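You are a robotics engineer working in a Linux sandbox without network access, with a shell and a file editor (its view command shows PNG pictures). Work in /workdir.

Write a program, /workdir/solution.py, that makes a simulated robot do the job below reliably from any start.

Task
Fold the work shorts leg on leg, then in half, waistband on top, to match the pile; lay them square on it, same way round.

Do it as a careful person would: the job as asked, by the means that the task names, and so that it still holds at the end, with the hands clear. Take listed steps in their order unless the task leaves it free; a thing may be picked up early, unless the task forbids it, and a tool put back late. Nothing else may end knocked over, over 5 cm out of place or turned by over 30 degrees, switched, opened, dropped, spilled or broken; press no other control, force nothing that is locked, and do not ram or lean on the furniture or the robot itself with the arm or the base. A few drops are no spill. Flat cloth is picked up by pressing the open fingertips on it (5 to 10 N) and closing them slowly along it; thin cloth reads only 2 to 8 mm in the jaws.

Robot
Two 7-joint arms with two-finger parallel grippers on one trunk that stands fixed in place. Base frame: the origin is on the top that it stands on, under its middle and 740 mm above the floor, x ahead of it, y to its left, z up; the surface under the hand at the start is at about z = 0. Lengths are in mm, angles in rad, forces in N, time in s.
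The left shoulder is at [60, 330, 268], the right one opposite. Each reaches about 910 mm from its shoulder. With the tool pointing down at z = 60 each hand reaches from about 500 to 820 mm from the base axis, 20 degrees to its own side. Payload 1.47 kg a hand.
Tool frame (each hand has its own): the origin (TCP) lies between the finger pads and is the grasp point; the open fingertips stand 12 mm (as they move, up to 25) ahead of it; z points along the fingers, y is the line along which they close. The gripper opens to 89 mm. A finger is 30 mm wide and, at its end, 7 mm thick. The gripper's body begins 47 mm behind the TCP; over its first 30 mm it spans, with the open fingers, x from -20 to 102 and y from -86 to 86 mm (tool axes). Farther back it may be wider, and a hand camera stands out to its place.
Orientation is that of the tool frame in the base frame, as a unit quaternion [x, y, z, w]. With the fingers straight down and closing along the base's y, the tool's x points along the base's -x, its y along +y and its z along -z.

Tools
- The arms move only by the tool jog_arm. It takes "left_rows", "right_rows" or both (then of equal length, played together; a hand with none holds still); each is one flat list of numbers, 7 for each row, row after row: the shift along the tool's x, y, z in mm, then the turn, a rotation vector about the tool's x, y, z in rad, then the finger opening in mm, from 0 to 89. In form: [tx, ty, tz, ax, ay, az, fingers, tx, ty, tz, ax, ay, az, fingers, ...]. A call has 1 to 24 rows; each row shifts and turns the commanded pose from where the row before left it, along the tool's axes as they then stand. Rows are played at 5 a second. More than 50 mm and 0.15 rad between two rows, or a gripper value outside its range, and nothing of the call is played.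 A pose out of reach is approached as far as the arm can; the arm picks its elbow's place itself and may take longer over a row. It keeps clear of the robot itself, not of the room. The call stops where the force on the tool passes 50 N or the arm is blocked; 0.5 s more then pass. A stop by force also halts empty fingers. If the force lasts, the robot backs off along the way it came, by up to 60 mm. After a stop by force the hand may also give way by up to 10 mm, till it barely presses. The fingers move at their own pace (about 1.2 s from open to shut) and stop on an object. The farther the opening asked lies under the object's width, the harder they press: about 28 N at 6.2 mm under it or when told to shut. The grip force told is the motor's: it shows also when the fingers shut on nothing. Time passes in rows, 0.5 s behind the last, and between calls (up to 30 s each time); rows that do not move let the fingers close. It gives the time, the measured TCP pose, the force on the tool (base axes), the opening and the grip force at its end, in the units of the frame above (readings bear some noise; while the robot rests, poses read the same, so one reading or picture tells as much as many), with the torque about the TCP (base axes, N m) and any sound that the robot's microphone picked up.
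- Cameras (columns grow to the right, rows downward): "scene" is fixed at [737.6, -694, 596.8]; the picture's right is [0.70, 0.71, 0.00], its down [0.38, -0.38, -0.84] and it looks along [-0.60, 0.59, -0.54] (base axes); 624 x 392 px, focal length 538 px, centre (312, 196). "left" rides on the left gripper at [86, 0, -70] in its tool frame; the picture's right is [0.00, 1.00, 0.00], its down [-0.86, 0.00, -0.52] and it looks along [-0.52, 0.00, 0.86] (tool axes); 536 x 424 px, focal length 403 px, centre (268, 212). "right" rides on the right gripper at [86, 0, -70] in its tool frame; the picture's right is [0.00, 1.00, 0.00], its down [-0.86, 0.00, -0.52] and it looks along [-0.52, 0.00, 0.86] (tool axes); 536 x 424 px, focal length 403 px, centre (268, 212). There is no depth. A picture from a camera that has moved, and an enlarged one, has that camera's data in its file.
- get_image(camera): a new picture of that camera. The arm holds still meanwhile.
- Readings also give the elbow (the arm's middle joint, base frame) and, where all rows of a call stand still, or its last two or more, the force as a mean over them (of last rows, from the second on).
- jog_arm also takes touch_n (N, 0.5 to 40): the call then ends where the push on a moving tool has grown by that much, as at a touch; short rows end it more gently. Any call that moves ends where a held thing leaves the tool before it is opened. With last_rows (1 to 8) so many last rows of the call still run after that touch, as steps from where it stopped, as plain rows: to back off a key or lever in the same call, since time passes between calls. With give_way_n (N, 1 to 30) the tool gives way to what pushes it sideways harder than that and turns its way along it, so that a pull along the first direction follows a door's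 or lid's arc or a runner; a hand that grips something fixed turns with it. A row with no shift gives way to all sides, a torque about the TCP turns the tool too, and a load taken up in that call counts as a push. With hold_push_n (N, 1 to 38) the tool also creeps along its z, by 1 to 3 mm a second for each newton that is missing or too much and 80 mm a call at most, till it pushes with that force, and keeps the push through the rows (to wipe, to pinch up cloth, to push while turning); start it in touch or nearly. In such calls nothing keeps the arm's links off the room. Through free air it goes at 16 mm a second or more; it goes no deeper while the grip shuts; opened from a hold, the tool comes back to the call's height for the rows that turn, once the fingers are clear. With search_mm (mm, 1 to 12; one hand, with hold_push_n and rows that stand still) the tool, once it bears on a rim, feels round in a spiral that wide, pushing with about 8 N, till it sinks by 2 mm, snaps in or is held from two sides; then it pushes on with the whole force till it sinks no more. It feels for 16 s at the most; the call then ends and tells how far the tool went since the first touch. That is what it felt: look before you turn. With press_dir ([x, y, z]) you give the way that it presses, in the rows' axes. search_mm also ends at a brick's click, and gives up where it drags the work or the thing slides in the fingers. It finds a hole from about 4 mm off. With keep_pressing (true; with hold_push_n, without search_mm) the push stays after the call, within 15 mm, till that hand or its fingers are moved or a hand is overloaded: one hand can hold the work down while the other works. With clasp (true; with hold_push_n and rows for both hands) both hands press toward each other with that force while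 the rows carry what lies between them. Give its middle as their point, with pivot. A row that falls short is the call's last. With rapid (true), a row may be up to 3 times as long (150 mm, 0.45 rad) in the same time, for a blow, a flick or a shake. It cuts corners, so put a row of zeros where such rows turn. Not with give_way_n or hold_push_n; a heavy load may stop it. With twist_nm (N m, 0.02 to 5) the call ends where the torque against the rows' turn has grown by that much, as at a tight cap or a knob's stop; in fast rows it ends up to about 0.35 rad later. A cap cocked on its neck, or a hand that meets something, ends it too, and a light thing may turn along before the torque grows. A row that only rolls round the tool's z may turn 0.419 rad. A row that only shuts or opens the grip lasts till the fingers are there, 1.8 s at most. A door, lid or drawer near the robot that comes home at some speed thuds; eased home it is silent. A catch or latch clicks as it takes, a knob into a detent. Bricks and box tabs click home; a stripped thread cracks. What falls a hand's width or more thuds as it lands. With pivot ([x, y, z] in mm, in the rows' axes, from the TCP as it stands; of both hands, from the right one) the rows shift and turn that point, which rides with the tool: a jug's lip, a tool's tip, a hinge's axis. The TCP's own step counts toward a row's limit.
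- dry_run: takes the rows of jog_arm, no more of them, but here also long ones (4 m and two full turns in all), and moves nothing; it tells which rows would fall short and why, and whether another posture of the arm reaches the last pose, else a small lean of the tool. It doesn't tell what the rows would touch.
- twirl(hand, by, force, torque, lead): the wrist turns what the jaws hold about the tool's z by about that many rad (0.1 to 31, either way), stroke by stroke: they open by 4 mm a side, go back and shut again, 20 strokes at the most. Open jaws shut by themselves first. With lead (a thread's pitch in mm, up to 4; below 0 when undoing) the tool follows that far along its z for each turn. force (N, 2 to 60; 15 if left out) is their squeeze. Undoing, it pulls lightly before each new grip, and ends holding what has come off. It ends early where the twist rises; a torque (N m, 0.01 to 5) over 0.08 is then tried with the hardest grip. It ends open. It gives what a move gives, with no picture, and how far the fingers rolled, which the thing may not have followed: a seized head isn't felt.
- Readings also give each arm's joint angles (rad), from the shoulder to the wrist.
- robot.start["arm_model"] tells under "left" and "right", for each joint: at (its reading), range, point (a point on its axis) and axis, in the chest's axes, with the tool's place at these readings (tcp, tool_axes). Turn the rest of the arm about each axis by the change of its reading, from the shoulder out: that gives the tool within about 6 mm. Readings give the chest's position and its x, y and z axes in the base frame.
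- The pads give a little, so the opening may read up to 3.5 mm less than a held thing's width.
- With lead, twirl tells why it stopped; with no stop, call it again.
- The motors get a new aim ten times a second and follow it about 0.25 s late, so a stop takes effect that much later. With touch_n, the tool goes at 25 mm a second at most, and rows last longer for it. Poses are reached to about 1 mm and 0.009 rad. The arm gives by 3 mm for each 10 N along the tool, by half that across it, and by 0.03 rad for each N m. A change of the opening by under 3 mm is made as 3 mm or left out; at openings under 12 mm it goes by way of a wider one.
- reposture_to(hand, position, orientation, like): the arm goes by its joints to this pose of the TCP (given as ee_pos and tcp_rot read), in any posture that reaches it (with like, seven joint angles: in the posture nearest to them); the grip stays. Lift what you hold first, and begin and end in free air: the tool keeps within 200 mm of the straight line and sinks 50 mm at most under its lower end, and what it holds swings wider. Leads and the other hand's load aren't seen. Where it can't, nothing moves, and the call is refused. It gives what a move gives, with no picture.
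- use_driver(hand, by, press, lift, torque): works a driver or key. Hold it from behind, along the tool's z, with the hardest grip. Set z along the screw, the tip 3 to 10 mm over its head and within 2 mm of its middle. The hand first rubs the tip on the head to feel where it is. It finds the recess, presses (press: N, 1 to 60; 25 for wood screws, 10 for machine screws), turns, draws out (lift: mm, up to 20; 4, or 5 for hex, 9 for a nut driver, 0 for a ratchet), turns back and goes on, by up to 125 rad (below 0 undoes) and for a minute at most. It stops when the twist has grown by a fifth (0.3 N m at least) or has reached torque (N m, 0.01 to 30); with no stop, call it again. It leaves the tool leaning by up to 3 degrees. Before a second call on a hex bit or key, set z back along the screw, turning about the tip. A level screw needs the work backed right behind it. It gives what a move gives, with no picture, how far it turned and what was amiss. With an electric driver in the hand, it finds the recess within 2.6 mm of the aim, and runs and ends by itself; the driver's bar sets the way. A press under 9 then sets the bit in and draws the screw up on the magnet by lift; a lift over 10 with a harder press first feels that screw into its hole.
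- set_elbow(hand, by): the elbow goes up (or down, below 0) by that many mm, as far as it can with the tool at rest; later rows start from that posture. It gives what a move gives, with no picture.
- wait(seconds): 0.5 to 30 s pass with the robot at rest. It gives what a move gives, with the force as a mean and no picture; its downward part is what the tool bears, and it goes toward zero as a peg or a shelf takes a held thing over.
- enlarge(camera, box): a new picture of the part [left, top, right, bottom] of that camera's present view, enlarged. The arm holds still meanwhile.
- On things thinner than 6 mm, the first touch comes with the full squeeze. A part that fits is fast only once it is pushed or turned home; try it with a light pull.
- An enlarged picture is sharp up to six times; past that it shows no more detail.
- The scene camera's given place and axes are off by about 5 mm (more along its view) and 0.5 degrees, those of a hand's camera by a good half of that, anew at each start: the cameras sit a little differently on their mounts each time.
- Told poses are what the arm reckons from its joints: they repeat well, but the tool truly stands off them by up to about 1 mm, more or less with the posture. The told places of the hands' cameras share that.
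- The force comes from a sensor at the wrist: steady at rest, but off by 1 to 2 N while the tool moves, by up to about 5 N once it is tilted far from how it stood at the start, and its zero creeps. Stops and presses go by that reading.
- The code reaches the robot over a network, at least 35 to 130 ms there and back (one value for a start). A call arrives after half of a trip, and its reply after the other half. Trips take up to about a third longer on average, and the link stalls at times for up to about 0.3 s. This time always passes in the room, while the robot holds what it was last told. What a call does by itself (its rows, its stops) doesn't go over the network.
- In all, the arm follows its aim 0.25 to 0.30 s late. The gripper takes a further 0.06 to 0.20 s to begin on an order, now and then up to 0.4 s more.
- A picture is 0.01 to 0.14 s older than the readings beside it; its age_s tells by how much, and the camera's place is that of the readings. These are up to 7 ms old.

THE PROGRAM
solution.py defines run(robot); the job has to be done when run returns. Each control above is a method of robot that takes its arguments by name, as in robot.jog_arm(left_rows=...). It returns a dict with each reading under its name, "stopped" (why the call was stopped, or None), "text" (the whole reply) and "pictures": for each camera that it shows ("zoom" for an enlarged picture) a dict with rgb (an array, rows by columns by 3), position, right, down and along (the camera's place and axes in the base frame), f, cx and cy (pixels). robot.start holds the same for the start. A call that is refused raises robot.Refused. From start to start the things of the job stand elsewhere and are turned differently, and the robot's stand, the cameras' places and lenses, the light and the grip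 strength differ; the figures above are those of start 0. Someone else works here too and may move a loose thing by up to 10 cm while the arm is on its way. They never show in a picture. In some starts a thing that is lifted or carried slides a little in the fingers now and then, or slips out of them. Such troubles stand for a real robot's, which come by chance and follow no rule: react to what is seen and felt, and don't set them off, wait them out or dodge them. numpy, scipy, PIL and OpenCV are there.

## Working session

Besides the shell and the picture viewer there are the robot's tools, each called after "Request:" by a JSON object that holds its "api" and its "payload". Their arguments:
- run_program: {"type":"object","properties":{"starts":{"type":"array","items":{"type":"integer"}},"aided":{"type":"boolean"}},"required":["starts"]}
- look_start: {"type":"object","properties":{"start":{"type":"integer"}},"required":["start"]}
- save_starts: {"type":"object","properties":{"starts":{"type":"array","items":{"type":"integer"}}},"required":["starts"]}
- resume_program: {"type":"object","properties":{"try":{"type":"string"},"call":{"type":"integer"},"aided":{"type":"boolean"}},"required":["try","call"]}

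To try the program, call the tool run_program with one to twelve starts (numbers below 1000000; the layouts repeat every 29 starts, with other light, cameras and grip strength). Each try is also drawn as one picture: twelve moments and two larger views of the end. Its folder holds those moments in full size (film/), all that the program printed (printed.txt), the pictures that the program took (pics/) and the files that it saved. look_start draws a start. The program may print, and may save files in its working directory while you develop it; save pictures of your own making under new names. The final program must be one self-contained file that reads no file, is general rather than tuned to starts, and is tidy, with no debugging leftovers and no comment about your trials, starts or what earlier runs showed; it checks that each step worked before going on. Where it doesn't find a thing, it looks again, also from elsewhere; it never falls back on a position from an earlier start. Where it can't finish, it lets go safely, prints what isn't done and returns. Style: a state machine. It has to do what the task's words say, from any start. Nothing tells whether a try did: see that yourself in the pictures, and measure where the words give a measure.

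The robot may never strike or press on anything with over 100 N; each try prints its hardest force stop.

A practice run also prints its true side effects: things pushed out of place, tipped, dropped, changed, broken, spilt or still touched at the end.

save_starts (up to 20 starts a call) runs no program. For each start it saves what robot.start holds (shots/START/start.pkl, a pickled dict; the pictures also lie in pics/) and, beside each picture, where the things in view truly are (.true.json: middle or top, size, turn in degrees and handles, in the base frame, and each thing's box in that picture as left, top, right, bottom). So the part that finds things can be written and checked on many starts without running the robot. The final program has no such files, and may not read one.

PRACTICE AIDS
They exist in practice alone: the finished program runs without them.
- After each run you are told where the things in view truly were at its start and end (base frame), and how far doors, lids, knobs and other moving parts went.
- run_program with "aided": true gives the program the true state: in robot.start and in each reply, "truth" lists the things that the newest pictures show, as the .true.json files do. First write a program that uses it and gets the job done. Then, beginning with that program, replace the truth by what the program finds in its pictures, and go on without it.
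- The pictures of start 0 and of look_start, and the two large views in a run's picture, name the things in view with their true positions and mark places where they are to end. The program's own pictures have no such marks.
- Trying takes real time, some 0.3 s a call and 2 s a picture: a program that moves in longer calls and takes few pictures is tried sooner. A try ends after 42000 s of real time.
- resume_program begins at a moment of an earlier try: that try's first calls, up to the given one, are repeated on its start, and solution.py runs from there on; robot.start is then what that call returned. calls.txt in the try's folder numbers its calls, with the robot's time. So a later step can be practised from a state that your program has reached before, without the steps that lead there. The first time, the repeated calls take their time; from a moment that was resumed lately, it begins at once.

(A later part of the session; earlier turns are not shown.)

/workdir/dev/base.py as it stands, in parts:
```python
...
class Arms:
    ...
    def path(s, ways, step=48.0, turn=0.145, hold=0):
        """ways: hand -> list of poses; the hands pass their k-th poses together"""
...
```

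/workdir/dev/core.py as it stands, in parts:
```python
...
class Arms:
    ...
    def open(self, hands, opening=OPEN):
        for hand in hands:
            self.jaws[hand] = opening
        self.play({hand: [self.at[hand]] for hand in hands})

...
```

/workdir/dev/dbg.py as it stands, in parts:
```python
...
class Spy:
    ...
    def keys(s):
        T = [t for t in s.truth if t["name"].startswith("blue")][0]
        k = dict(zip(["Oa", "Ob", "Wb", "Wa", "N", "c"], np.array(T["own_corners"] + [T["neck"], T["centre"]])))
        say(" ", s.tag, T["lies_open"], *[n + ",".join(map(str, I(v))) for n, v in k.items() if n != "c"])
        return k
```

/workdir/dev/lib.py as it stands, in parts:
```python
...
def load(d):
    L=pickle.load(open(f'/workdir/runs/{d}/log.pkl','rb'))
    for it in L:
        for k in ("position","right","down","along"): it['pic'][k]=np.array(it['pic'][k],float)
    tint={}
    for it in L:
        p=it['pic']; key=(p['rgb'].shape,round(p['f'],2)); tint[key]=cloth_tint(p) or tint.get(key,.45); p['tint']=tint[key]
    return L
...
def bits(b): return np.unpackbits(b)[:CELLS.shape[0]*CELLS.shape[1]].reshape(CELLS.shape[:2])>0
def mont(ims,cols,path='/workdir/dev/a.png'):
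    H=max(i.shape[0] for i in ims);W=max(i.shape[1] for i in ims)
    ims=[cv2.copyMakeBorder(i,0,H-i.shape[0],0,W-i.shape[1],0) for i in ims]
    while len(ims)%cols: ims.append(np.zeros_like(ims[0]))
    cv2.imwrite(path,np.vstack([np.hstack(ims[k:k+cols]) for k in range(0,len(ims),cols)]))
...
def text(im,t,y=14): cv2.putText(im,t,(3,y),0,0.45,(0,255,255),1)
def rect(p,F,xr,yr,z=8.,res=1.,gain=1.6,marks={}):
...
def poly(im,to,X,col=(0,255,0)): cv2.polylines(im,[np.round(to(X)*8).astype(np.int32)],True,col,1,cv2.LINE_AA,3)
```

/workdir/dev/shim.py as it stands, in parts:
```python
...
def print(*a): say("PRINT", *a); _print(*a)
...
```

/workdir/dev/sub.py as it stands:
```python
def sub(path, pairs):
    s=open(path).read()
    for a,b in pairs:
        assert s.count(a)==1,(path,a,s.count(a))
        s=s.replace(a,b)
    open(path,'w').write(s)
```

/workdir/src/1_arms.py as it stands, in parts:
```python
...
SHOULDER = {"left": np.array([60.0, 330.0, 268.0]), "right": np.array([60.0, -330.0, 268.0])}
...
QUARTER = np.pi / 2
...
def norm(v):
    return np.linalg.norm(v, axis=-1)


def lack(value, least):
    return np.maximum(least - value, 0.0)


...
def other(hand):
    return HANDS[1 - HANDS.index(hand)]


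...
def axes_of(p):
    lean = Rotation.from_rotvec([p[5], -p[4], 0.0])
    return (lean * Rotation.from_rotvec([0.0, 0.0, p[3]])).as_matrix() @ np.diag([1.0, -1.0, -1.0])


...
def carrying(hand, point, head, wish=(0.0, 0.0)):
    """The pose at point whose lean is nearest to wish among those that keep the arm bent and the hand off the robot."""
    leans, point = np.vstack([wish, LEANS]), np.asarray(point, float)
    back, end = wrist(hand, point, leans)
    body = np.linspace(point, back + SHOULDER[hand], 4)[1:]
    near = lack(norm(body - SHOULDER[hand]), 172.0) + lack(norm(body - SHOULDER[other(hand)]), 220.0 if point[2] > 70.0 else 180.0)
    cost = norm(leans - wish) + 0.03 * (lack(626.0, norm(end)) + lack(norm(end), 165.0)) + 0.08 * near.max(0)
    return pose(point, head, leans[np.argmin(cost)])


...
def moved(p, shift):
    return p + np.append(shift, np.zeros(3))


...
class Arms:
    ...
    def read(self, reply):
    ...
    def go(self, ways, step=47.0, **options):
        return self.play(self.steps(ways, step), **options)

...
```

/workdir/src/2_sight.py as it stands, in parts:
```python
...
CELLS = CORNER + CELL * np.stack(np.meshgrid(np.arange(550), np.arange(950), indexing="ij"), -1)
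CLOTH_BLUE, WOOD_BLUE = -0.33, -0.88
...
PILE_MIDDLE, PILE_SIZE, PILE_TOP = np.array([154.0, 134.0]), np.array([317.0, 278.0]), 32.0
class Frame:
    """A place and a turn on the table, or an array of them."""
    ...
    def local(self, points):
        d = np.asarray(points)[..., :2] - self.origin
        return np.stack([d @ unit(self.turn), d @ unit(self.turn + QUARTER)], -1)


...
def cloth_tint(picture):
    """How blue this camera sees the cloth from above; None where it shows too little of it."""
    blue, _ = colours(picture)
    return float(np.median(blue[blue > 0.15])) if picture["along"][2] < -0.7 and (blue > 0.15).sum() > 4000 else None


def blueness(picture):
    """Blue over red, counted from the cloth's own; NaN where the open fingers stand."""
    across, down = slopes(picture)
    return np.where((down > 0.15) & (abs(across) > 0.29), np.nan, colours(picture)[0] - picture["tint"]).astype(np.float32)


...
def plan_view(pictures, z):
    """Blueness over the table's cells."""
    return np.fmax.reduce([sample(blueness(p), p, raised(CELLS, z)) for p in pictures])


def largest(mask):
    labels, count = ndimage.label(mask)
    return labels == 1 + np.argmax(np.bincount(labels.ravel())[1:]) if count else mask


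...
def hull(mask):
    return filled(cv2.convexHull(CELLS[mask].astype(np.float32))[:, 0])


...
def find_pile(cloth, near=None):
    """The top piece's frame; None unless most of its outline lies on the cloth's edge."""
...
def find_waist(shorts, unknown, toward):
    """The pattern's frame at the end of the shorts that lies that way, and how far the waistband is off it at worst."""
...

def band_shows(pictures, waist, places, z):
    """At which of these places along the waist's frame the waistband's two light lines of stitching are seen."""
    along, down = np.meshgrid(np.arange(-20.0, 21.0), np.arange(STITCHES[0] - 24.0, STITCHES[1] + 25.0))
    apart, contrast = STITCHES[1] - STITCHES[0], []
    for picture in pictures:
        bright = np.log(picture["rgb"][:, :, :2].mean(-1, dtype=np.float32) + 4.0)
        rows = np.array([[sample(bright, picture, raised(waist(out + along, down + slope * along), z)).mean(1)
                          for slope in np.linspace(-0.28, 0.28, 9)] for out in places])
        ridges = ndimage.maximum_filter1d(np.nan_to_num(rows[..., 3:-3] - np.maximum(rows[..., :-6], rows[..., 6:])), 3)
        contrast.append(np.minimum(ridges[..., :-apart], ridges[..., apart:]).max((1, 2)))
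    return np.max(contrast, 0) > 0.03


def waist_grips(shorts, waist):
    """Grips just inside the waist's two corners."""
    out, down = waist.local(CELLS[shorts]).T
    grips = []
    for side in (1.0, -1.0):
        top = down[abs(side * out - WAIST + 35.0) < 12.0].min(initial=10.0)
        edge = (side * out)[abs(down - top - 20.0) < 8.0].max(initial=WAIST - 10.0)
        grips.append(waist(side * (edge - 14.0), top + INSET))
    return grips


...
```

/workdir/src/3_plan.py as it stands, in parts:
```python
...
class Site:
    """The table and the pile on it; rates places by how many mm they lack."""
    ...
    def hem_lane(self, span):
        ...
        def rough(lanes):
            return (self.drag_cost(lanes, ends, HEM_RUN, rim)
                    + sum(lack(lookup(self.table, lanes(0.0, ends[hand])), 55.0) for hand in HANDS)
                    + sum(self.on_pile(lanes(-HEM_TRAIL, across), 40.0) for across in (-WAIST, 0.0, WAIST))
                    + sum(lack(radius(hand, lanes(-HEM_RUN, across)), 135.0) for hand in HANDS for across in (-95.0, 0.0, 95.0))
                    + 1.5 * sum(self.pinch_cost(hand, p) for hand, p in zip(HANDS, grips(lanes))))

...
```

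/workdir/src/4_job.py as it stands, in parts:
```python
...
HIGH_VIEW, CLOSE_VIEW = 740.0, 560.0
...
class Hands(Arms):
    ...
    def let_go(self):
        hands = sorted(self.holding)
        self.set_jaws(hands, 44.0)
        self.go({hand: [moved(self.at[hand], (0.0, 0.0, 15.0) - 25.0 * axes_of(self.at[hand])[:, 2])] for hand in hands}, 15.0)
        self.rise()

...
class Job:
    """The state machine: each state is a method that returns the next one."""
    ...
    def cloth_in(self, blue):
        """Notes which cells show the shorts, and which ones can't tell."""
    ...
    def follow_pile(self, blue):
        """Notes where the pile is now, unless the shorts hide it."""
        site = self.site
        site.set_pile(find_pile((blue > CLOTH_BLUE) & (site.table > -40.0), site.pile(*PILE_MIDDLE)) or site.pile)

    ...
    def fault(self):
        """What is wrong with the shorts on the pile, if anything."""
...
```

```bash
cd /workdir && python3 - <<'E'
exec(open('dev/sub.py').read())
sub('src/1_arms.py',[('''    near = lack(norm(body - SHOULDER[hand]), 172.0) + lack(norm(body - SHOULDER[other(hand)]), 220.0 if point[2] > 70.0 else 180.0)
''','''    near = (lack(norm(body - SHOULDER[hand]), 172.0)
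            + lack(norm(body - SHOULDER[other(hand)]), 220.0 if point[2] > 70.0 else 180.0))
''')])
sub('src/3_plan.py',[('''135.0) for hand in HANDS for across in (-95.0, 0.0, 95.0))''','''135.0)
                          for hand in HANDS for across in (-95.0, 0.0, 95.0))''')])
sub('src/4_job.py',[('''        self.go({hand: [moved(self.at[hand], (0.0, 0.0, 15.0) - 25.0 * axes_of(self.at[hand])[:, 2])] for hand in hands}, 15.0)
''','''        back = {hand: (0.0, 0.0, 15.0) - 25.0 * axes_of(self.at[hand])[:, 2] for hand in hands}
        self.go({hand: [moved(self.at[hand], back[hand])] for hand in hands}, 15.0)
''')])
E
cat > dev/t1.py <<'E'
exec(open('/workdir/dev/lib.py').read())
for d in sorted(glob.glob('/workdir/runs/037*'))+sorted(glob.glob('/workdir/runs/028*')):
    d=d.split('/')[-1]; L=load(d)
    for k,it in enumerate(L):
        if it['tag']=='check':
            n=[i['notes'] for i in L if 'table' in i.get('notes',{})][0]
            j=Job.__new__(Job); j.site=Site(bits(n['table']),Frame(*it['notes']['pile'])); N=[]
            j.hands=type('H',(),{'look':lambda s,*a:(N.append(np.shape(a[0])),it['pic'])[1]})()
            P=j.site.pile; f=j.fault()
            h=[i for i in L[:k] if i['tag']=='halve']; j.follow_pile(plan_view([[i for i in h if 'notes' not in i][0]['pic']],28.))
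            print(d,f,len(N),np.round(P.local(j.site.pile.origin)),end='; ')
E
python3 dev/t1.py; dev/mk.sh final; cp -r src src_038
```

```text
037_start36 None 1 [0. 0.]; 037_start39 None 1 [0. 0.]; 037_start42 None 1 [0. 0.]; 037_start43 None 1 [0. 0.]; 037_start51 None 1 [0. 0.]; 037_start53 None 1 [0. 0.]; 037_start55 None 1 [0. 0.]; 037_start57 None 1 [0. 0.]; 037_start58 None 1 [0. 0.]; 037_start61 None 1 [0. 0.]; 028_start29 None 1 [0. 0.]; 028_start31 None 1 [0. 0.]; 028_start33 None 1 [0. 0.]; 028_start35 None 1 [0. 0.]; 028_start37 None 1 [0. 0.]; 028_start41 None 1 [0. 0.]; 1263 solution.py
```

Request:
{"api": "run_program", "payload": {"starts": [301,306,307,308,310,311,313,317,315,316,290,300]}}

```text
start 301: the program ran to its end; ended at 856 s after 347 calls; force stops 0; side effects: none; picture: runs/038_start301/film.png
truly, at the start (base frame, mm): blue work shorts middle [318.0, -52.0, 27.0], its own corners (two of the hem, then the upper outer ends) [[274.0, -16.0, 2.0], [283.0, -140.0, 1.0], [278.0, -83.0, 13.0], [230.0, -54.0, 1.0]], the middle of its top edge [297.0, -193.0, 34.0], 24% lying open; folded work shorts middle [321.0, 357.0, 24.0], turned 73.0 degrees; folded work shorts middle [331.0, 342.0, 8.0], turned 70.0 degrees
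truly, at the end (base frame, mm): blue work shorts middle [333.0, 340.0, 44.0], its own corners (two of the hem, then the upper outer ends) [[343.0, 497.0, 34.0], [298.0, 514.0, 53.0], [225.0, 440.0, 40.0], [234.0, 421.0, 49.0]], the middle of its top edge [146.0, 278.0, 48.0], 30% lying open; folded work shorts middle [321.0, 357.0, 24.0], turned 73.0 degrees; folded work shorts middle [331.0, 342.0, 8.0], turned 70.0 degrees
lay_by_waist: the cloth left the right hand
Done: the shorts lie folded on the pile.

start 306: the program ran to its end; ended at 415 s after 171 calls; force stops 0; side effects: none; picture: runs/038_start306/film.png
truly, at the start (base frame, mm): blue work shorts middle [367.0, -228.0, 27.0], its own corners (two of the hem, then the upper outer ends) [[312.0, -209.0, 2.0], [364.0, -322.0, 1.0], [339.0, -270.0, 13.0], [284.0, -260.0, 1.0]], the middle of its top edge [397.0, -367.0, 34.0], 24% lying open; folded work shorts middle [363.0, 285.0, 24.0], turned 79.0 degrees; folded work shorts middle [378.0, 274.0, 8.0], turned 76.0 degrees
truly, at the end (base frame, mm): blue work shorts middle [379.0, 271.0, 44.0], its own corners (two of the hem, then the upper outer ends) [[361.0, 442.0, 33.0], [313.0, 455.0, 38.0], [250.0, 337.0, 44.0], [259.0, 341.0, 68.0]], the middle of its top edge [216.0, 161.0, 50.0], 30% lying open
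Done: the shorts lie folded on the pile.

start 307: the program ran to its end; ended at 1844 s after 766 calls; force stops 0; side effects: none; picture: runs/038_start307/film.png
truly, at the start (base frame, mm): blue work shorts middle [288.0, -98.0, 27.0], its own corners (two of the hem, then the upper outer ends) [[255.0, -51.0, 2.0], [230.0, -172.0, 1.0], [241.0, -116.0, 13.0], [202.0, -75.0, 1.0]], the middle of its top edge [230.0, -228.0, 34.0], 24% lying open; folded work shorts middle [317.0, 421.0, 24.0], turned 91.0 degrees; folded work shorts middle [336.0, 423.0, 8.0], turned 88.0 degrees
truly, at the end (base frame, mm): blue work shorts middle [332.0, 402.0, 43.0], its own corners (two of the hem, then the upper outer ends) [[267.0, 546.0, 36.0], [239.0, 570.0, 22.0], [207.0, 455.0, 45.0], [217.0, 454.0, 51.0]], the middle of its top edge [193.0, 279.0, 47.0], 30% lying open; folded work shorts middle [317.0, 421.0, 24.0], turned 91.0 degrees; folded work shorts middle [336.0, 425.0, 8.0], turned 88.0 degrees
lay_by_waist: the cloth left the right hand
check: the shorts stick out over the pile
Done: the shorts lie folded on the pile.

start 308: the program ran to its end; ended at 535 s after 221 calls; force stops 0; side effects: none; picture: runs/038_start308/film.png
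truly, at the start (base frame, mm): blue work shorts middle [385.0, -166.0, 27.0], its own corners (two of the hem, then the upper outer ends) [[337.0, -134.0, 1.0], [359.0, -257.0, 1.0], [348.0, -200.0, 13.0], [297.0, -177.0, 1.0]], the middle of its top edge [379.0, -308.0, 34.0], 24% lying open; folded work shorts middle [307.0, 305.0, 24.0], turned 109.0 degrees; folded work shorts middle [329.0, 300.0, 8.0], turned 106.0 degrees
truly, at the end (base frame, mm): blue work shorts middle [333.0, 298.0, 45.0], its own corners (two of the hem, then the upper outer ends) [[253.0, 432.0, 33.0], [213.0, 429.0, 44.0], [178.0, 301.0, 42.0], [193.0, 309.0, 68.0]], the middle of its top edge [221.0, 138.0, 53.0], 29% lying open; folded work shorts middle [307.0, 305.0, 24.0], turned 109.0 degrees
hang: the cloth left the left hand
Done: the shorts lie folded on the pile.

start 310: the program ran to its end; ended at 1064 s after 440 calls; force stops 0; side effects: none; picture: runs/038_start310/film.png
truly, at the start (base frame, mm): blue work shorts middle [350.0, -166.0, 27.0], its own corners (two of the hem, then the upper outer ends) [[321.0, -115.0, 2.0], [285.0, -234.0, 1.0], [301.0, -179.0, 13.0], [266.0, -134.0, 1.0]], the middle of its top edge [278.0, -289.0, 33.0], 24% lying open; folded work shorts middle [286.0, 250.0, 24.0], turned 89.0 degrees; folded work shorts middle [306.0, 250.0, 8.0], turned 86.0 degrees
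truly, at the end (base frame, mm): blue work shorts middle [303.0, 237.0, 44.0], its own corners (two of the hem, then the upper outer ends) [[226.0, 387.0, 45.0], [283.0, 370.0, 33.0], [180.0, 316.0, 63.0], [175.0, 282.0, 41.0]], the middle of its top edge [148.0, 137.0, 48.0], 29% lying open
lay_by_waist: the cloth left the right hand
check: the shorts stick out over the pile
Done: the shorts lie folded on the pile.

start 311: the program ran to its end; ended at 293 s after 118 calls; force stops 0; side effects: none; picture: runs/038_start311/film.png
truly, at the start (base frame, mm): blue work shorts middle [304.0, -114.0, 27.0], its own corners (two of the hem, then the upper outer ends) [[257.0, -81.0, 2.0], [275.0, -203.0, 1.0], [266.0, -147.0, 13.0], [215.0, -122.0, 1.0]], the middle of its top edge [294.0, -256.0, 33.0], 24% lying open; folded work shorts middle [325.0, 421.0, 24.0], turned 86.0 degrees; folded work shorts middle [345.0, 417.0, 8.0], turned 83.0 degrees
truly, at the end (base frame, mm): blue work shorts middle [338.0, 402.0, 43.0], its own corners (two of the hem, then the upper outer ends) [[314.0, 566.0, 42.0], [275.0, 574.0, 43.0], [195.0, 460.0, 49.0], [207.0, 453.0, 61.0]], the middle of its top edge [181.0, 279.0, 48.0], 30% lying open; folded work shorts middle [325.0, 421.0, 24.0], turned 86.0 degrees; folded work shorts middle [345.0, 417.0, 8.0], turned 83.0 degrees
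Done: the shorts lie folded on the pile.

start 313: the program ran to its end; ended at 284 s after 116 calls; force stops 0; side effects: none; picture: runs/038_start313/film.png
truly, at the start (base frame, mm): blue work shorts middle [327.0, -39.0, 27.0], its own corners (two of the hem, then the upper outer ends) [[276.0, -11.0, 2.0], [307.0, -131.0, 1.0], [292.0, -76.0, 13.0], [239.0, -56.0, 1.0]], the middle of its top edge [331.0, -181.0, 33.0], 24% lying open; folded work shorts middle [301.0, 391.0, 24.0], turned 101.0 degrees; folded work shorts middle [318.0, 389.0, 8.0], turned 98.0 degrees
truly, at the end (base frame, mm): blue work shorts middle [313.0, 381.0, 42.0], its own corners (two of the hem, then the upper outer ends) [[222.0, 531.0, 33.0], [191.0, 518.0, 51.0], [176.0, 412.0, 56.0], [188.0, 410.0, 49.0]], the middle of its top edge [195.0, 229.0, 50.0], 30% lying open; folded work shorts middle [301.0, 391.0, 24.0], turned 101.0 degrees; folded work shorts middle [318.0, 389.0, 8.0], turned 98.0 degrees
Done: the shorts lie folded on the pile.

start 317: the program ran to its end; ended at 294 s after 114 calls; force stops 0; side effects: none; picture: runs/038_start317/film.png
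truly, at the start (base frame, mm): blue work shorts middle [375.0, -10.0, 27.0], its own corners (two of the hem, then the upper outer ends) [[350.0, 43.0, 2.0], [306.0, -75.0, 1.0], [326.0, -20.0, 13.0], [294.0, 27.0, 1.0]], the middle of its top edge [297.0, -129.0, 33.0], 24% lying open; folded work shorts middle [322.0, 342.0, 24.0], turned 98.0 degrees; folded work shorts middle [340.0, 341.0, 8.0], turned 95.0 degrees
truly, at the end (base frame, mm): blue work shorts middle [337.0, 334.0, 44.0], its own corners (two of the hem, then the upper outer ends) [[281.0, 474.0, 34.0], [253.0, 479.0, 35.0], [188.0, 370.0, 46.0], [215.0, 378.0, 64.0]], the middle of its top edge [199.0, 196.0, 56.0], 28% lying open; folded work shorts middle [322.0, 342.0, 24.0], turned 98.0 degrees; folded work shorts middle [340.0, 341.0, 8.0], turned 95.0 degrees
Done: the shorts lie folded on the pile.

start 315: the program ran to its end; ended at 532 s after 222 calls; force stops 0; side effects: none; picture: runs/038_start315/film.png
truly, at the start (base frame, mm): blue work shorts middle [295.0, -355.0, 27.0], its own corners (two of the hem, then the upper outer ends) [[260.0, -309.0, 1.0], [240.0, -431.0, 1.0], [249.0, -375.0, 13.0], [208.0, -335.0, 1.0]], the middle of its top edge [241.0, -487.0, 33.0], 24% lying open; folded work shorts middle [244.0, 78.0, 24.0], turned 93.0 degrees; folded work shorts middle [263.0, 80.0, 8.0], turned 90.0 degrees
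truly, at the end (base frame, mm): blue work shorts middle [268.0, 66.0, 46.0], its own corners (two of the hem, then the upper outer ends) [[206.0, 239.0, 42.0], [183.0, 224.0, 46.0], [154.0, 112.0, 35.0], [128.0, 118.0, 57.0]], the middle of its top edge [125.0, -50.0, 46.0], 28% lying open
halve: the legs don't lie on each other
Done: the shorts lie folded on the pile.

start 316: the program ran to its end; ended at 2015 s after 808 calls; force stops 0; side effects: none; picture: runs/038_start316/film.png
truly, at the start (base frame, mm): blue work shorts middle [382.0, -359.0, 27.0], its own corners (two of the hem, then the upper outer ends) [[356.0, -308.0, 1.0], [316.0, -426.0, 1.0], [334.0, -371.0, 13.0], [300.0, -326.0, 1.0]], the middle of its top edge [308.0, -481.0, 33.0], 24% lying open; folded work shorts middle [255.0, 54.0, 24.0], turned 78.0 degrees; folded work shorts middle [268.0, 42.0, 8.0], turned 75.0 degrees
truly, at the end (base frame, mm): blue work shorts middle [272.0, 21.0, 45.0], its own corners (two of the hem, then the upper outer ends) [[235.0, 197.0, 36.0], [281.0, 160.0, 39.0], [168.0, 96.0, 79.0], [140.0, 78.0, 37.0]], the middle of its top edge [111.0, -68.0, 43.0], 29% lying open
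hang: the cloth left the right hand
halve: the legs don't lie on each other
halve: the legs don't lie on each other
hang: the cloth left the right hand
halve: the legs don't lie on each other
Done: the shorts lie folded on the pile.

start 290: the program ran to its end; ended at 1833 s after 812 calls; force stops 1, the hardest at 64 N; side effects: none; picture: runs/038_start290/film.png
truly, at the start (base frame, mm): blue work shorts middle [318.0, -344.0, 27.0], its own corners (two of the hem, then the upper outer ends) [[272.0, -307.0, 2.0], [283.0, -432.0, 1.0], [278.0, -374.0, 13.0], [229.0, -346.0, 1.0]], the middle of its top edge [298.0, -485.0, 34.0], 24% lying open; folded work shorts middle [227.0, 42.0, 24.0], turned 89.0 degrees; folded work shorts middle [247.0, 43.0, 8.0], turned 87.0 degrees
truly, at the end (base frame, mm): blue work shorts middle [259.0, -10.0, 44.0], its own corners (two of the hem, then the upper outer ends) [[202.0, 147.0, 35.0], [184.0, 127.0, 53.0], [121.0, 34.0, 62.0], [129.0, 30.0, 59.0]], the middle of its top edge [112.0, -149.0, 50.0], 29% lying open
hang: no low corner is seen
hang: no low corner is seen
hang: no low corner is seen
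hang: no low corner is seen
halve: the legs don't lie on each other
lay_by_waist: a hand did not get to its place
fold_legs: the cloth left the left hand
hang: no low corner is seen
hang: no low corner is seen
hang: the cloth left the left hand
lay_by_hems: it found no way there; nothing moved
hang: the cloth left the left hand
Done: the shorts lie folded on the pile.

start 300: the program ran to its end; ended at 290 s after 116 calls; force stops 0; side effects: none; picture: runs/038_start300/film.png
truly, at the start (base frame, mm): blue work shorts middle [211.0, -36.0, 27.0], its own corners (two of the hem, then the upper outer ends) [[184.0, 15.0, 2.0], [144.0, -103.0, 1.0], [162.0, -49.0, 13.0], [128.0, -3.0, 1.0]], the middle of its top edge [137.0, -158.0, 34.0], 24% lying open; folded work shorts middle [503.0, 408.0, 24.0], turned 55.0 degrees; folded work shorts middle [514.0, 395.0, 8.0], turned 52.0 degrees
truly, at the end (base frame, mm): blue work shorts middle [503.0, 390.0, 44.0], its own corners (two of the hem, then the upper outer ends) [[566.0, 539.0, 33.0], [540.0, 553.0, 56.0], [422.0, 513.0, 37.0], [438.0, 500.0, 72.0]], the middle of its top edge [313.0, 368.0, 50.0], 29% lying open; folded work shorts middle [503.0, 408.0, 24.0], turned 55.0 degrees
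Done: the shorts lie folded on the pile.
```

```bash
cd /workdir; ls runs/038_start301 runs/038_start301/pics | tail -8; cat runs/038_start301/pics/$(ls runs/038_start301/pics | grep json | tail -1)
```

```text
352_right.json
352_right.png
381_left.json
381_left.png
383_left.json
383_left.png
398_left.json
398_left.png
{"position": [351.6, 400.4, 560.6], "right": [0.2305, -0.9731, 0.0027], "down": [-0.9731, -0.2306, -0.0023], "along": [0.0029, -0.0021, -1.0], "f": 402.8, "cx": 268.0, "cy": 212.0, "age_s": 0.045}
```

```bash
cd /workdir && cat > dev/ulib.py <<'E'
# helpers for unaided runs (pics/ only)
exec(open('/workdir/dev/lib.py').read())
import os
def pics(d):
    out=[]; tint={}
    for f in sorted(glob.glob(f'/workdir/runs/{d}/pics/*.png'),key=lambda f:int(os.path.basename(f).split('_')[0])):
        n,cam=os.path.basename(f)[:-4].split('_')[:2]
        if int(n)==0: continue
        p=json.load(open(f[:-3]+'json')); p.update({k:np.array(p[k],float) for k in ("position","right","down","along")})
        p['rgb']=cv2.imread(f)[:,:,::-1].copy(); p['n']=int(n); p['cam']=cam
        p['tint']=tint[cam]=cloth_tint(p) or tint.get(cam,.43); out.append(p)
    return out
def first_site(P):
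    blue=plan_view(P[:3],25.); wood=np.fmin.reduce([plan_view([p],0.) for p in P[:3]])<WOOD_BLUE
    table=hull(largest(ndimage.binary_opening(wood|(blue>CLOTH_BLUE),iterations=4)))
    return Site(table,find_pile((blue>CLOTH_BLUE)&table))
def close(P): return [p for p in P if p['along'][2]<-.7 and abs(p['position'][2]-CLOSE_VIEW)<15]
E
cat > dev/ufin.py <<'E'
exec(open('/workdir/dev/ulib.py').read())
ims=[]
for d in sys.argv[1:]:
    P=pics(d); S=first_site(P); C=close(P)
    F=find_pile(plan_view([C[-2]],28.)>CLOTH_BLUE,S.pile(*PILE_MIDDLE))
    print(d,'pile',np.round(S.pile(*PILE_MIDDLE)),round(np.degrees(S.pile.turn)),'->',None if F is None else (np.round(F(*PILE_MIDDLE)).tolist(),round(np.degrees(F.turn))))
    F=F or S.pile; B=Frame(F(*PILE_MIDDLE),F.turn+.017)
    im,to=rect(C[-1],B,(-200,200),(-180,180),z=45,res=1.,gain=1.6); poly(im,to,B([-158.5,158.5,158.5,-158.5],[-139,-139,139,139])); text(im,d); ims.append(im)
mont(ims,4)
E
python3 dev/ufin.py 038_start{301,306,307,308,310,311,313,317,315,316,290,300}
```

```text
038_start301 pile [321. 349.] 72 -> ([325.0, 362.0], 72)
038_start306 pile [358. 277.] 77 -> ([363.0, 286.0], 78)
038_start307 pile [311. 408.] 88 -> ([314.0, 414.0], 90)
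038_start308 pile [309. 300.] 107 -> ([306.0, 307.0], 107)
038_start310 pile [285. 244.] 86 -> ([287.0, 252.0], 87)
038_start311 pile [321. 415.] 85 -> ([322.0, 424.0], 85)
038_start313 pile [302. 385.] 100 -> ([298.0, 393.0], 100)
038_start317 pile [321. 334.] 96 -> ([319.0, 342.0], 97)
038_start315 pile [240.  75.] 91 -> ([240.0, 76.0], 91)
038_start316 pile [248.  53.] 76 -> ([260.0, 45.0], 75)
038_start290 pile [223.  40.] 88 -> ([240.0, 4.0], 97)
038_start300 pile [498. 411.] 53 -> ([501.0, 412.0], 54)
```

View /workdir/dev/a.png

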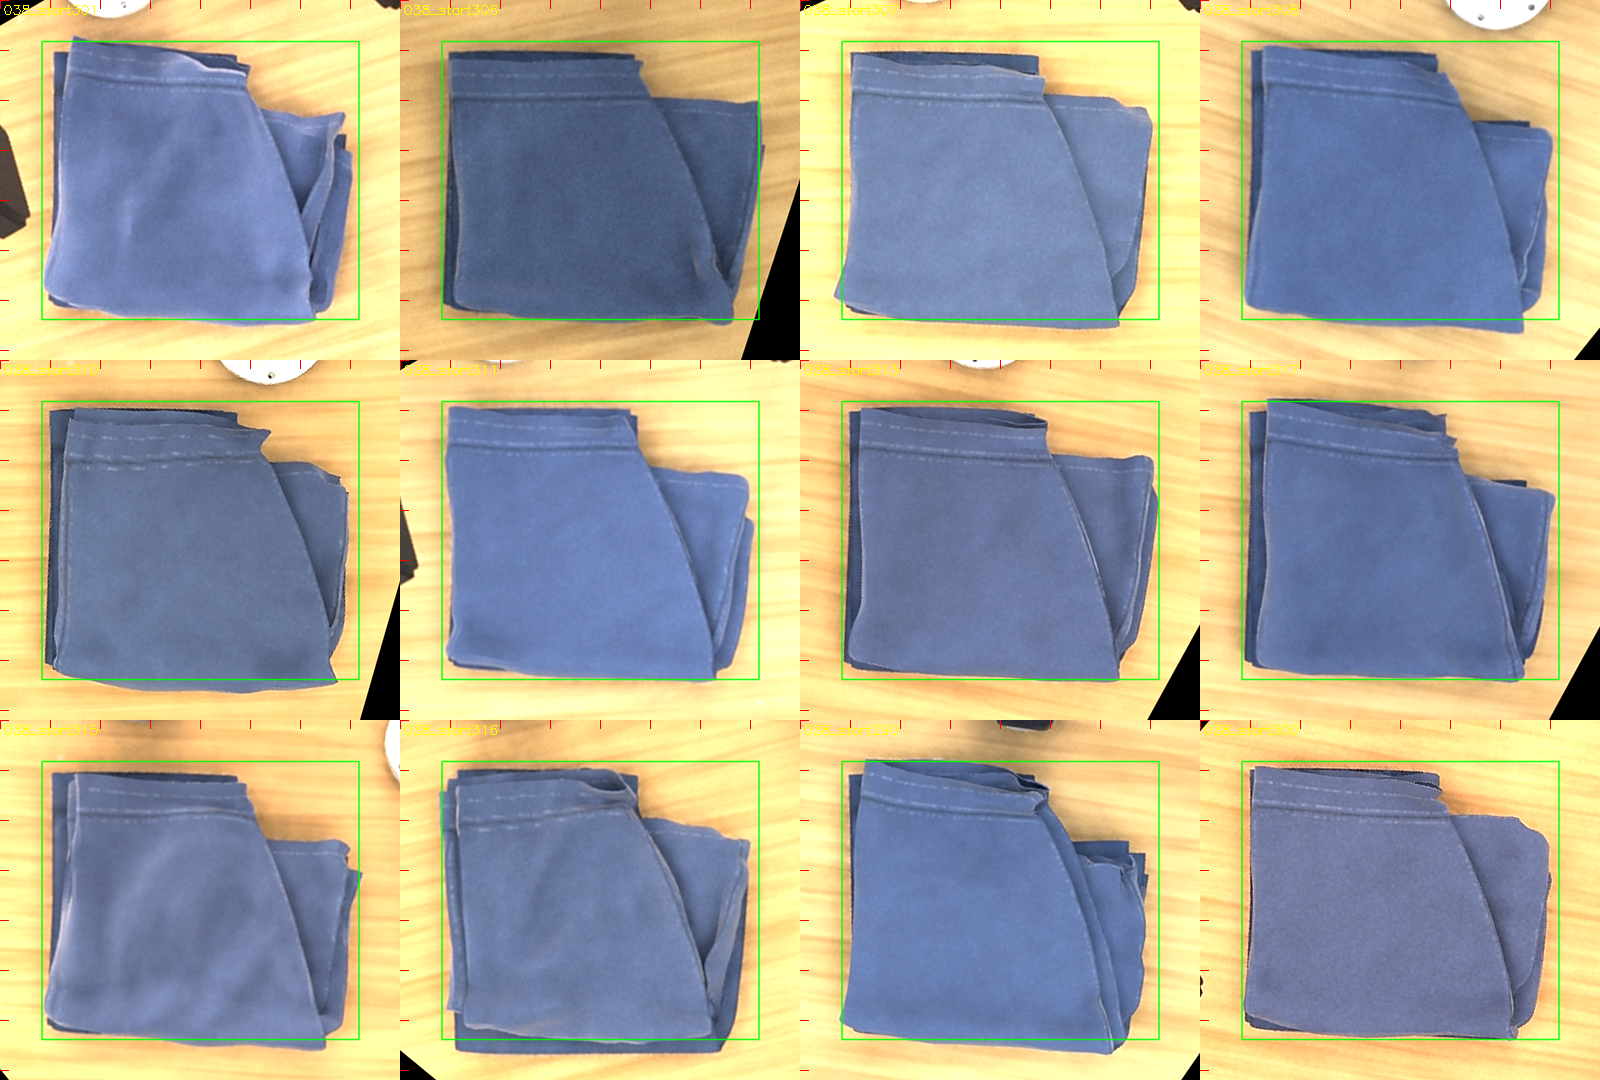

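```bash
cd /workdir && cat > dev/useq.py <<'E'
exec(open('/workdir/dev/ulib.py').read())
ims=[]
for d in sys.argv[1:]:
    P=[p for p in pics(d) if p['along'][2]<-.7]; G=[]
    for p in P:
        if G and p['n']-G[-1][-1]['n']<=4: G[-1].append(p)
        else: G.append([p])
    for g in G[1:]:
        F=Frame((0,0),-QUARTER); im=None
        for p in g[::-1] if abs(g[0]['position'][2]-560)<20 else g:
            q=dict(p); q['rgb']=p['rgb']*~np.isnan(blueness(p))[...,None]
            a,_=rect(q,F,(-560,720),(20,740),res=5.,gain=1.5)
            im=a if im is None else np.where(cv2.erode((im.sum(-1)>0).astype(np.uint8),np.ones((3,3)))[...,None]>0,im,a)
        text(im,f"{d[9:]} #{g[0]['n']}"); ims.append(im)
mont(ims,6)
E
python3 dev/useq.py 038_start{307,301,310}
```

```text
(no output)
```

View /workdir/dev/a.png

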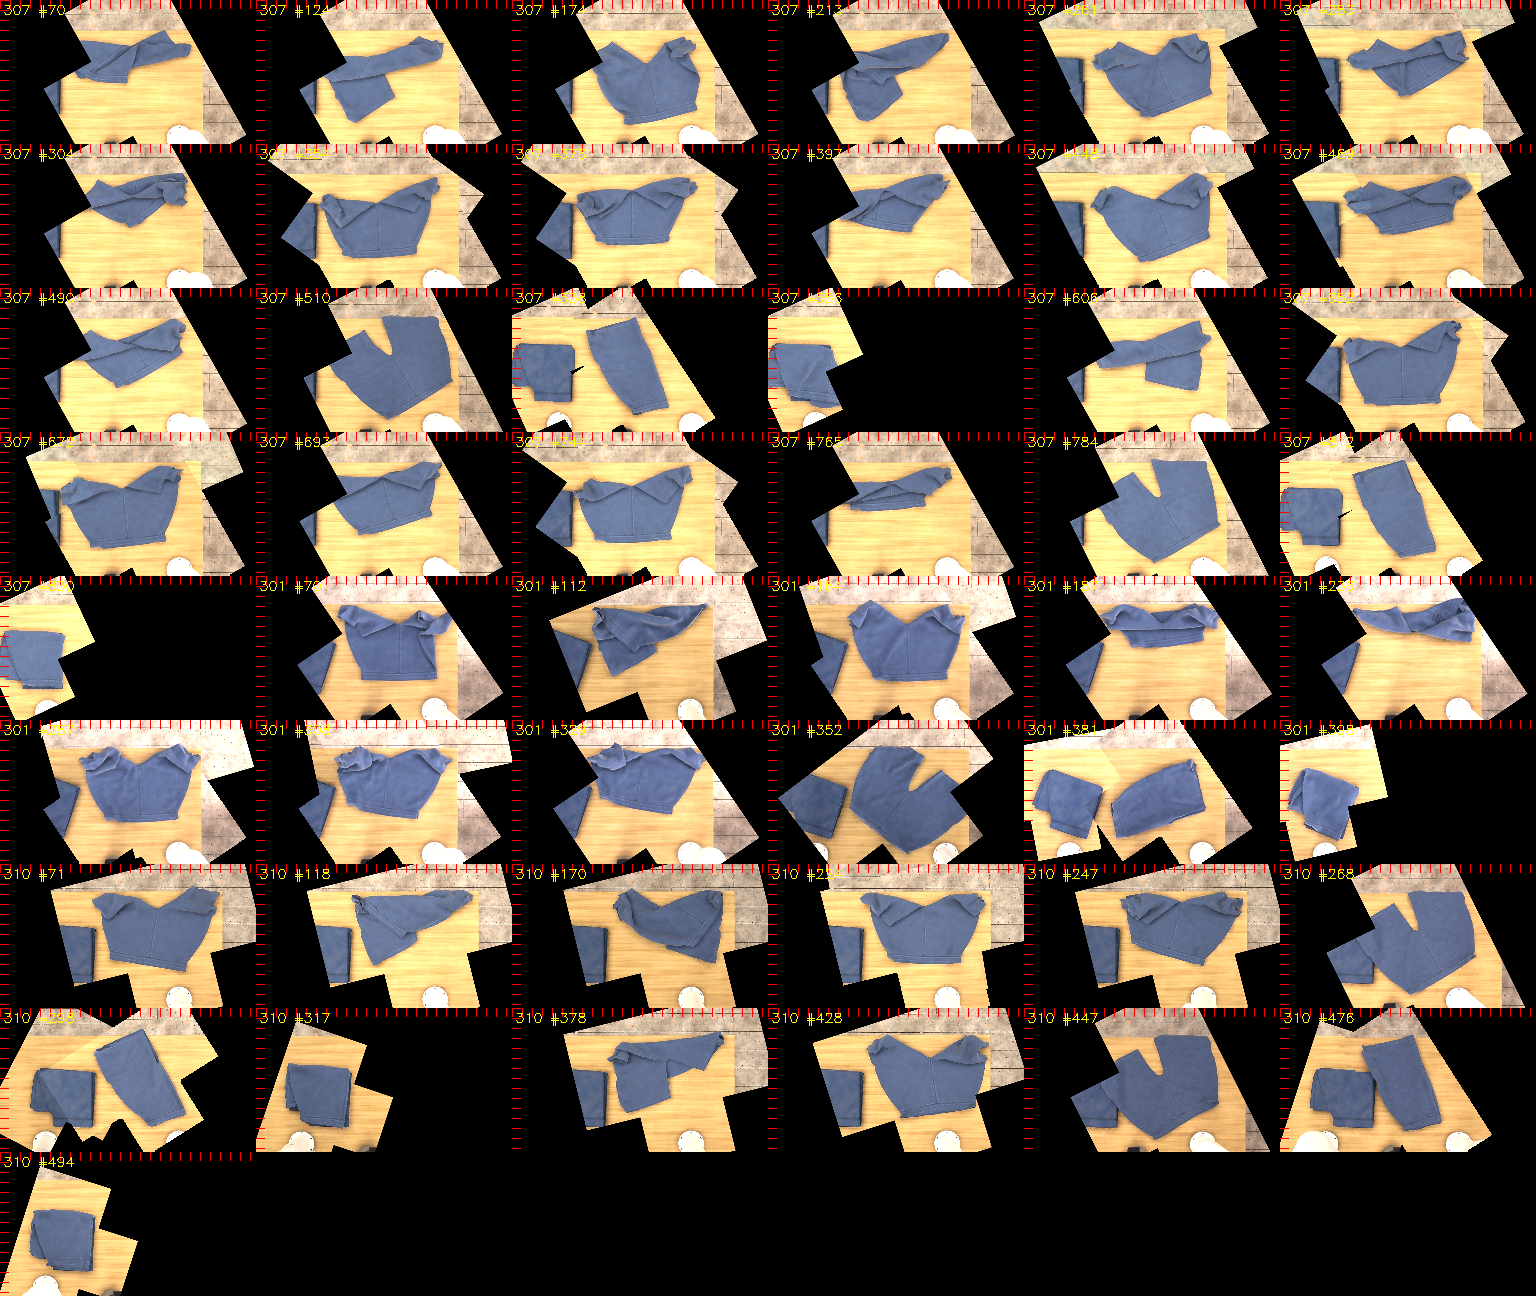

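```bash
cd /workdir && cat >> dev/ulib.py <<'E'
def groups(P):
    G=[]
    for p in P:
        if p['along'][2]>-.7: continue
        if G and p['n']-G[-1][-1]['n']<=4: G[-1].append(p)
        else: G.append([p])
    return G
def seen(S,g):
    j=Job.__new__(Job); j.site=S; blue=np.full(CELLS.shape[:2],np.nan); j.hidden=np.ones(CELLS.shape[:2],bool)
    for p in g:
        s=plan_view([p],6.); blue=np.where(j.hidden&~np.isnan(s),s,blue); j.cloth_in(blue)
    return j
_s=open('/workdir/src/2_sight.py').read(); exec(_s[_s.index('def band_shows'):_s.index('def waist_grips')].replace('np.max(contrast, 0) > 0.03','np.max(contrast,0)').replace('band_shows','band_c'))
E
cat > dev/t1.py <<'E'
exec(open('/workdir/dev/ulib.py').read())
ims=[]
for s,N in ((307,(174,261,354,376,448,490,652,672,693,744,765)),(301,(70,161,285,308,329)),(310,(71,224,247,428))):
    P=pics(f'038_start{s}'); S=first_site(P)
    for g in groups(P):
        if min(abs(g[0]['n']-n) for n in N)>3: continue
        j=seen(S,g[:1]); w,off=find_waist(j.shorts,j.unknown,np.pi); c=band_c(g[:1],w,(-150,0,150),10.)
        im,to=rect(g[0],w,(-230,230),(-30,130),res=1.2,gain=1.9); text(im,f"{s} #{g[0]['n']} off {off:.0f} "+'/'.join(f"{v*100:.1f}" for v in c))
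        for q in waist_grips(j.shorts,w): cv2.circle(im,tuple(int(v) for v in to(q)),3,(0,0,255),-1)
        poly(im,to,w([-190,-190,190,190,190,-190],[40,0,0,40,0,0])); ims.append(im)
mont(ims,4)
E
python3 dev/t1.py
```

```text
(no output)
```

View /workdir/dev/a.png

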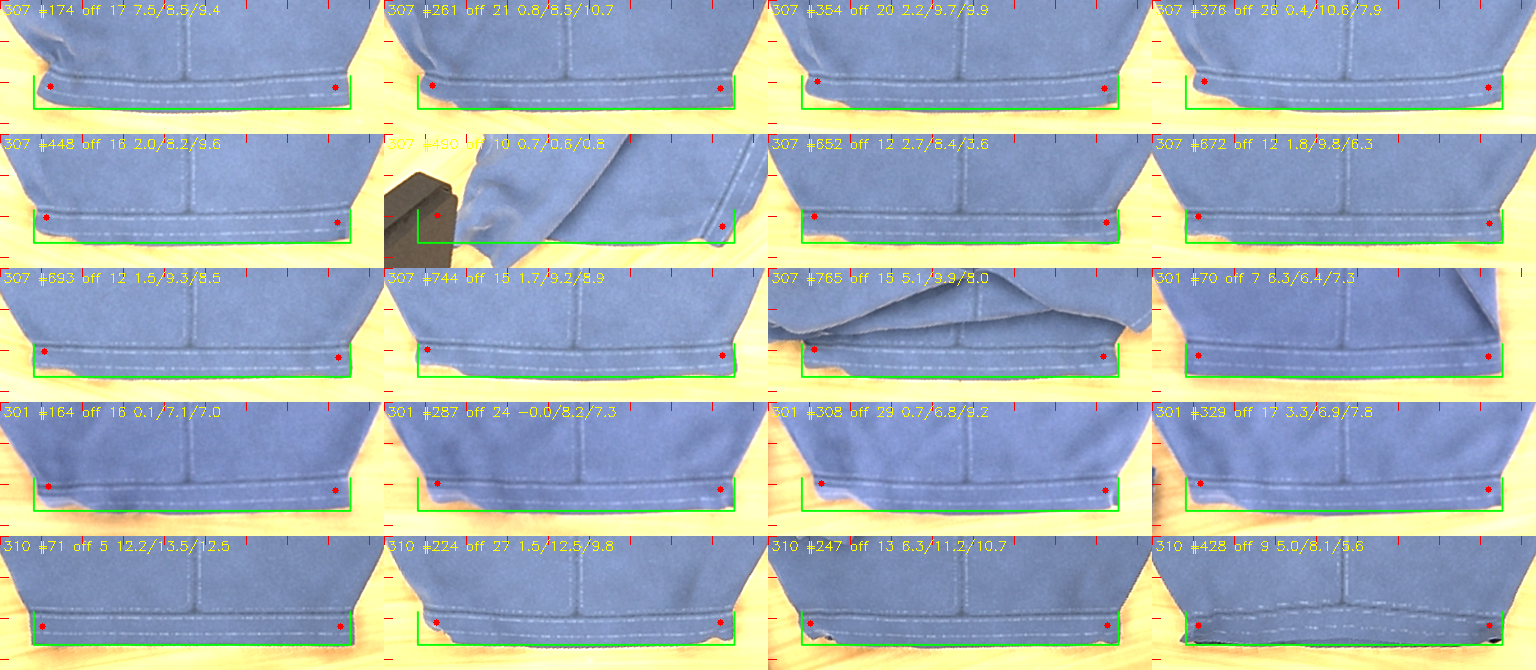

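```bash
cd /workdir && cat > dev/t1.py <<'E'
exec(open('/workdir/dev/ulib.py').read())
ims=[]
def show(name,g,shorts,unknown,turn,k=None):
    w,off=find_waist(shorts,unknown,turn)
    if off>45: return
    c=band_c(g,w,(-150,-100,0,100,150),10.)
    out,down=w.local(CELLS[shorts]).T; W=[np.ptp(out[abs(down-d)<3]) for d in (42,70)]
    t=f"{name} o{off:.0f} w{W[0]:.0f},{W[1]:.0f} "+'/'.join(f"{v*100:.0f}" for v in c)
    tuck=[int(w.local(k[n])[1]) for n in ('Wa','N','Wb')] if k else None
    if off>11 or c.min()<.03 or tuck and max(map(abs,tuck))>20:
        print(t,tuck)
        if k:
            im,to=rect(g[0],w,(-230,230),(-30,130),res=1.2,gain=1.9,marks=k); cv2.putText(im,t,(3,14),0,.45,(0,0,0),1); poly(im,to,w([-190,-190,190,190,190,-190],[40,0,0,40,0,0])); ims.append(im)
    else: OK.append(round(W[0]))
OK=[]
for d in sorted(glob.glob('/workdir/runs/02[5678]*'))+sorted(glob.glob('/workdir/runs/037*')):
    d=d.split('/')[-1]; L=load(d)
    for k,it in enumerate(L):
        n=it.get('notes',{})
        if it['tag']=='lay_by_hems' and 'shorts' in n:
            j=k
            while L[j-1]['tag']=='lay_by_hems': j-=1
            show(f"{d[1:3]}/{d[9:]}#{it['call']}",[i['pic'] for i in L[j:k+1]],bits(n['shorts']),bits(n['unknown']),n['lane'][1]+np.pi,keys(it))
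for s,N in ((307,(174,261,354,376,448,652,672,693,744,765)),(301,(70,161,285,308,329)),(310,(71,224,247,428))):
    P=pics(f'038_start{s}'); S=first_site(P)
    for g in groups(P):
        if min(abs(g[0]['n']-n) for n in N)>3: continue
        j=seen(S,g[:1]); show(f"{s}#{g[0]['n']}",g[:1],j.shorts,j.unknown,np.pi)
print(OK); mont(ims,4)
E
python3 dev/t1.py
```

```text
25/35#80 o14 w369,395 10/9/7/10/7 [10, -16, 4]
25/44#50 o12 w241,247 0/-1/1/2/-0 [35, 108, 122]
25/44#71 o25 w621,585 -1/-0/0/1/1 [51, 74, 100]
25/44#92 o26 w611,581 2/0/1/1/1 [13, 67, 86]
26/29#51 o34 w494,493 0/0/1/2/2 [188, 54, -50]
26/29#104 o14 w372,400 9/9/10/10/10 [12, -6, 7]
26/32#51 o15 w376,466 8/9/9/9/7 [5, -7, 6]
26/33#67 o15 w479,559 -0/1/-0/1/1 [65, 34, 18]
26/35#100 o15 w436,454 1/1/1/1/0 [67, 61, 79]
26/38#51 o25 w425,457 -0/1/1/1/1 [40, 40, 68]
26/38#72 o13 w370,454 8/5/6/7/6 [8, -7, 5]
28/29#107 o16 w435,461 1/0/1/0/0 [57, 60, 46]
28/29#129 o30 w438,466 0/0/1/0/-0 [54, 61, 47]
28/31#110 o11 w381,413 3/3/4/2/3 [0, 0, 2]
37/39#152 o21 w341,347 9/7/6/8/0 [13, -7, 53]
37/39#173 o35 w356,359 -0/6/8/5/6 [15, -8, 35]
37/39#195 o37 w353,354 -1/4/6/5/3 [22, -10, 37]
37/39#256 o19 w390,418 6/5/6/4/-1 [31, -7, 7]
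37/39#278 o19 w357,390 6/6/6/6/8 [10, -8, 1]
37/43#55 o16 w374,402 11/8/9/10/11 [5, -2, 5]
37/48#194 o26 w394,420 6/7/5/2/3 [19, 78, 4]
37/48#215 o12 w385,414 7/6/7/5/5 [6, -11, -3]
37/54#289 o8 w417,445 4/2/5/2/1 [11, 27, 18]
37/55#53 o28 w405,435 4/7/7/5/1 [39, 86, 39]
37/55#77 o16 w416,440 3/7/7/6/0 [52, 86, 31]
37/55#99 o15 w400,434 7/7/7/6/0 [37, 86, 13]
37/55#202 o6 w400,426 9/11/11/7/1 [8, -5, -1]
307#174 o17 w359,387 8/8/9/10/9 None
307#261 o21 w367,403 1/9/8/11/11 None
307#354 o20 w369,405 2/9/10/9/10 None
307#376 o26 w364,398 0/9/11/10/8 None
307#448 o16 w375,410 2/9/8/9/10 None
307#652 o12 w378,416 3/9/8/9/4 None
307#672 o12 w380,414 2/7/10/9/6 None
307#693 o12 w382,421 1/8/9/10/8 None
307#744 o15 w377,408 2/10/9/9/9 None
307#765 o15 w373,409 5/9/10/11/8 None
301#164 o16 w378,408 0/6/7/9/7 None
301#287 o24 w368,402 -0/6/8/7/7 None
301#308 o29 w364,398 1/3/7/8/9 None
301#329 o17 w377,407 3/6/7/8/8 None
310#224 o27 w368,398 1/10/12/12/10 None
310#247 o13 w387,420 6/10/11/11/11 None
[383, 377, 381, 386, 372, 376, 381, 380, 383, 371, 391, 377, 372, 380, 387, 382, 380, 395, 372, 380, 380, 374, 390, 390]
```

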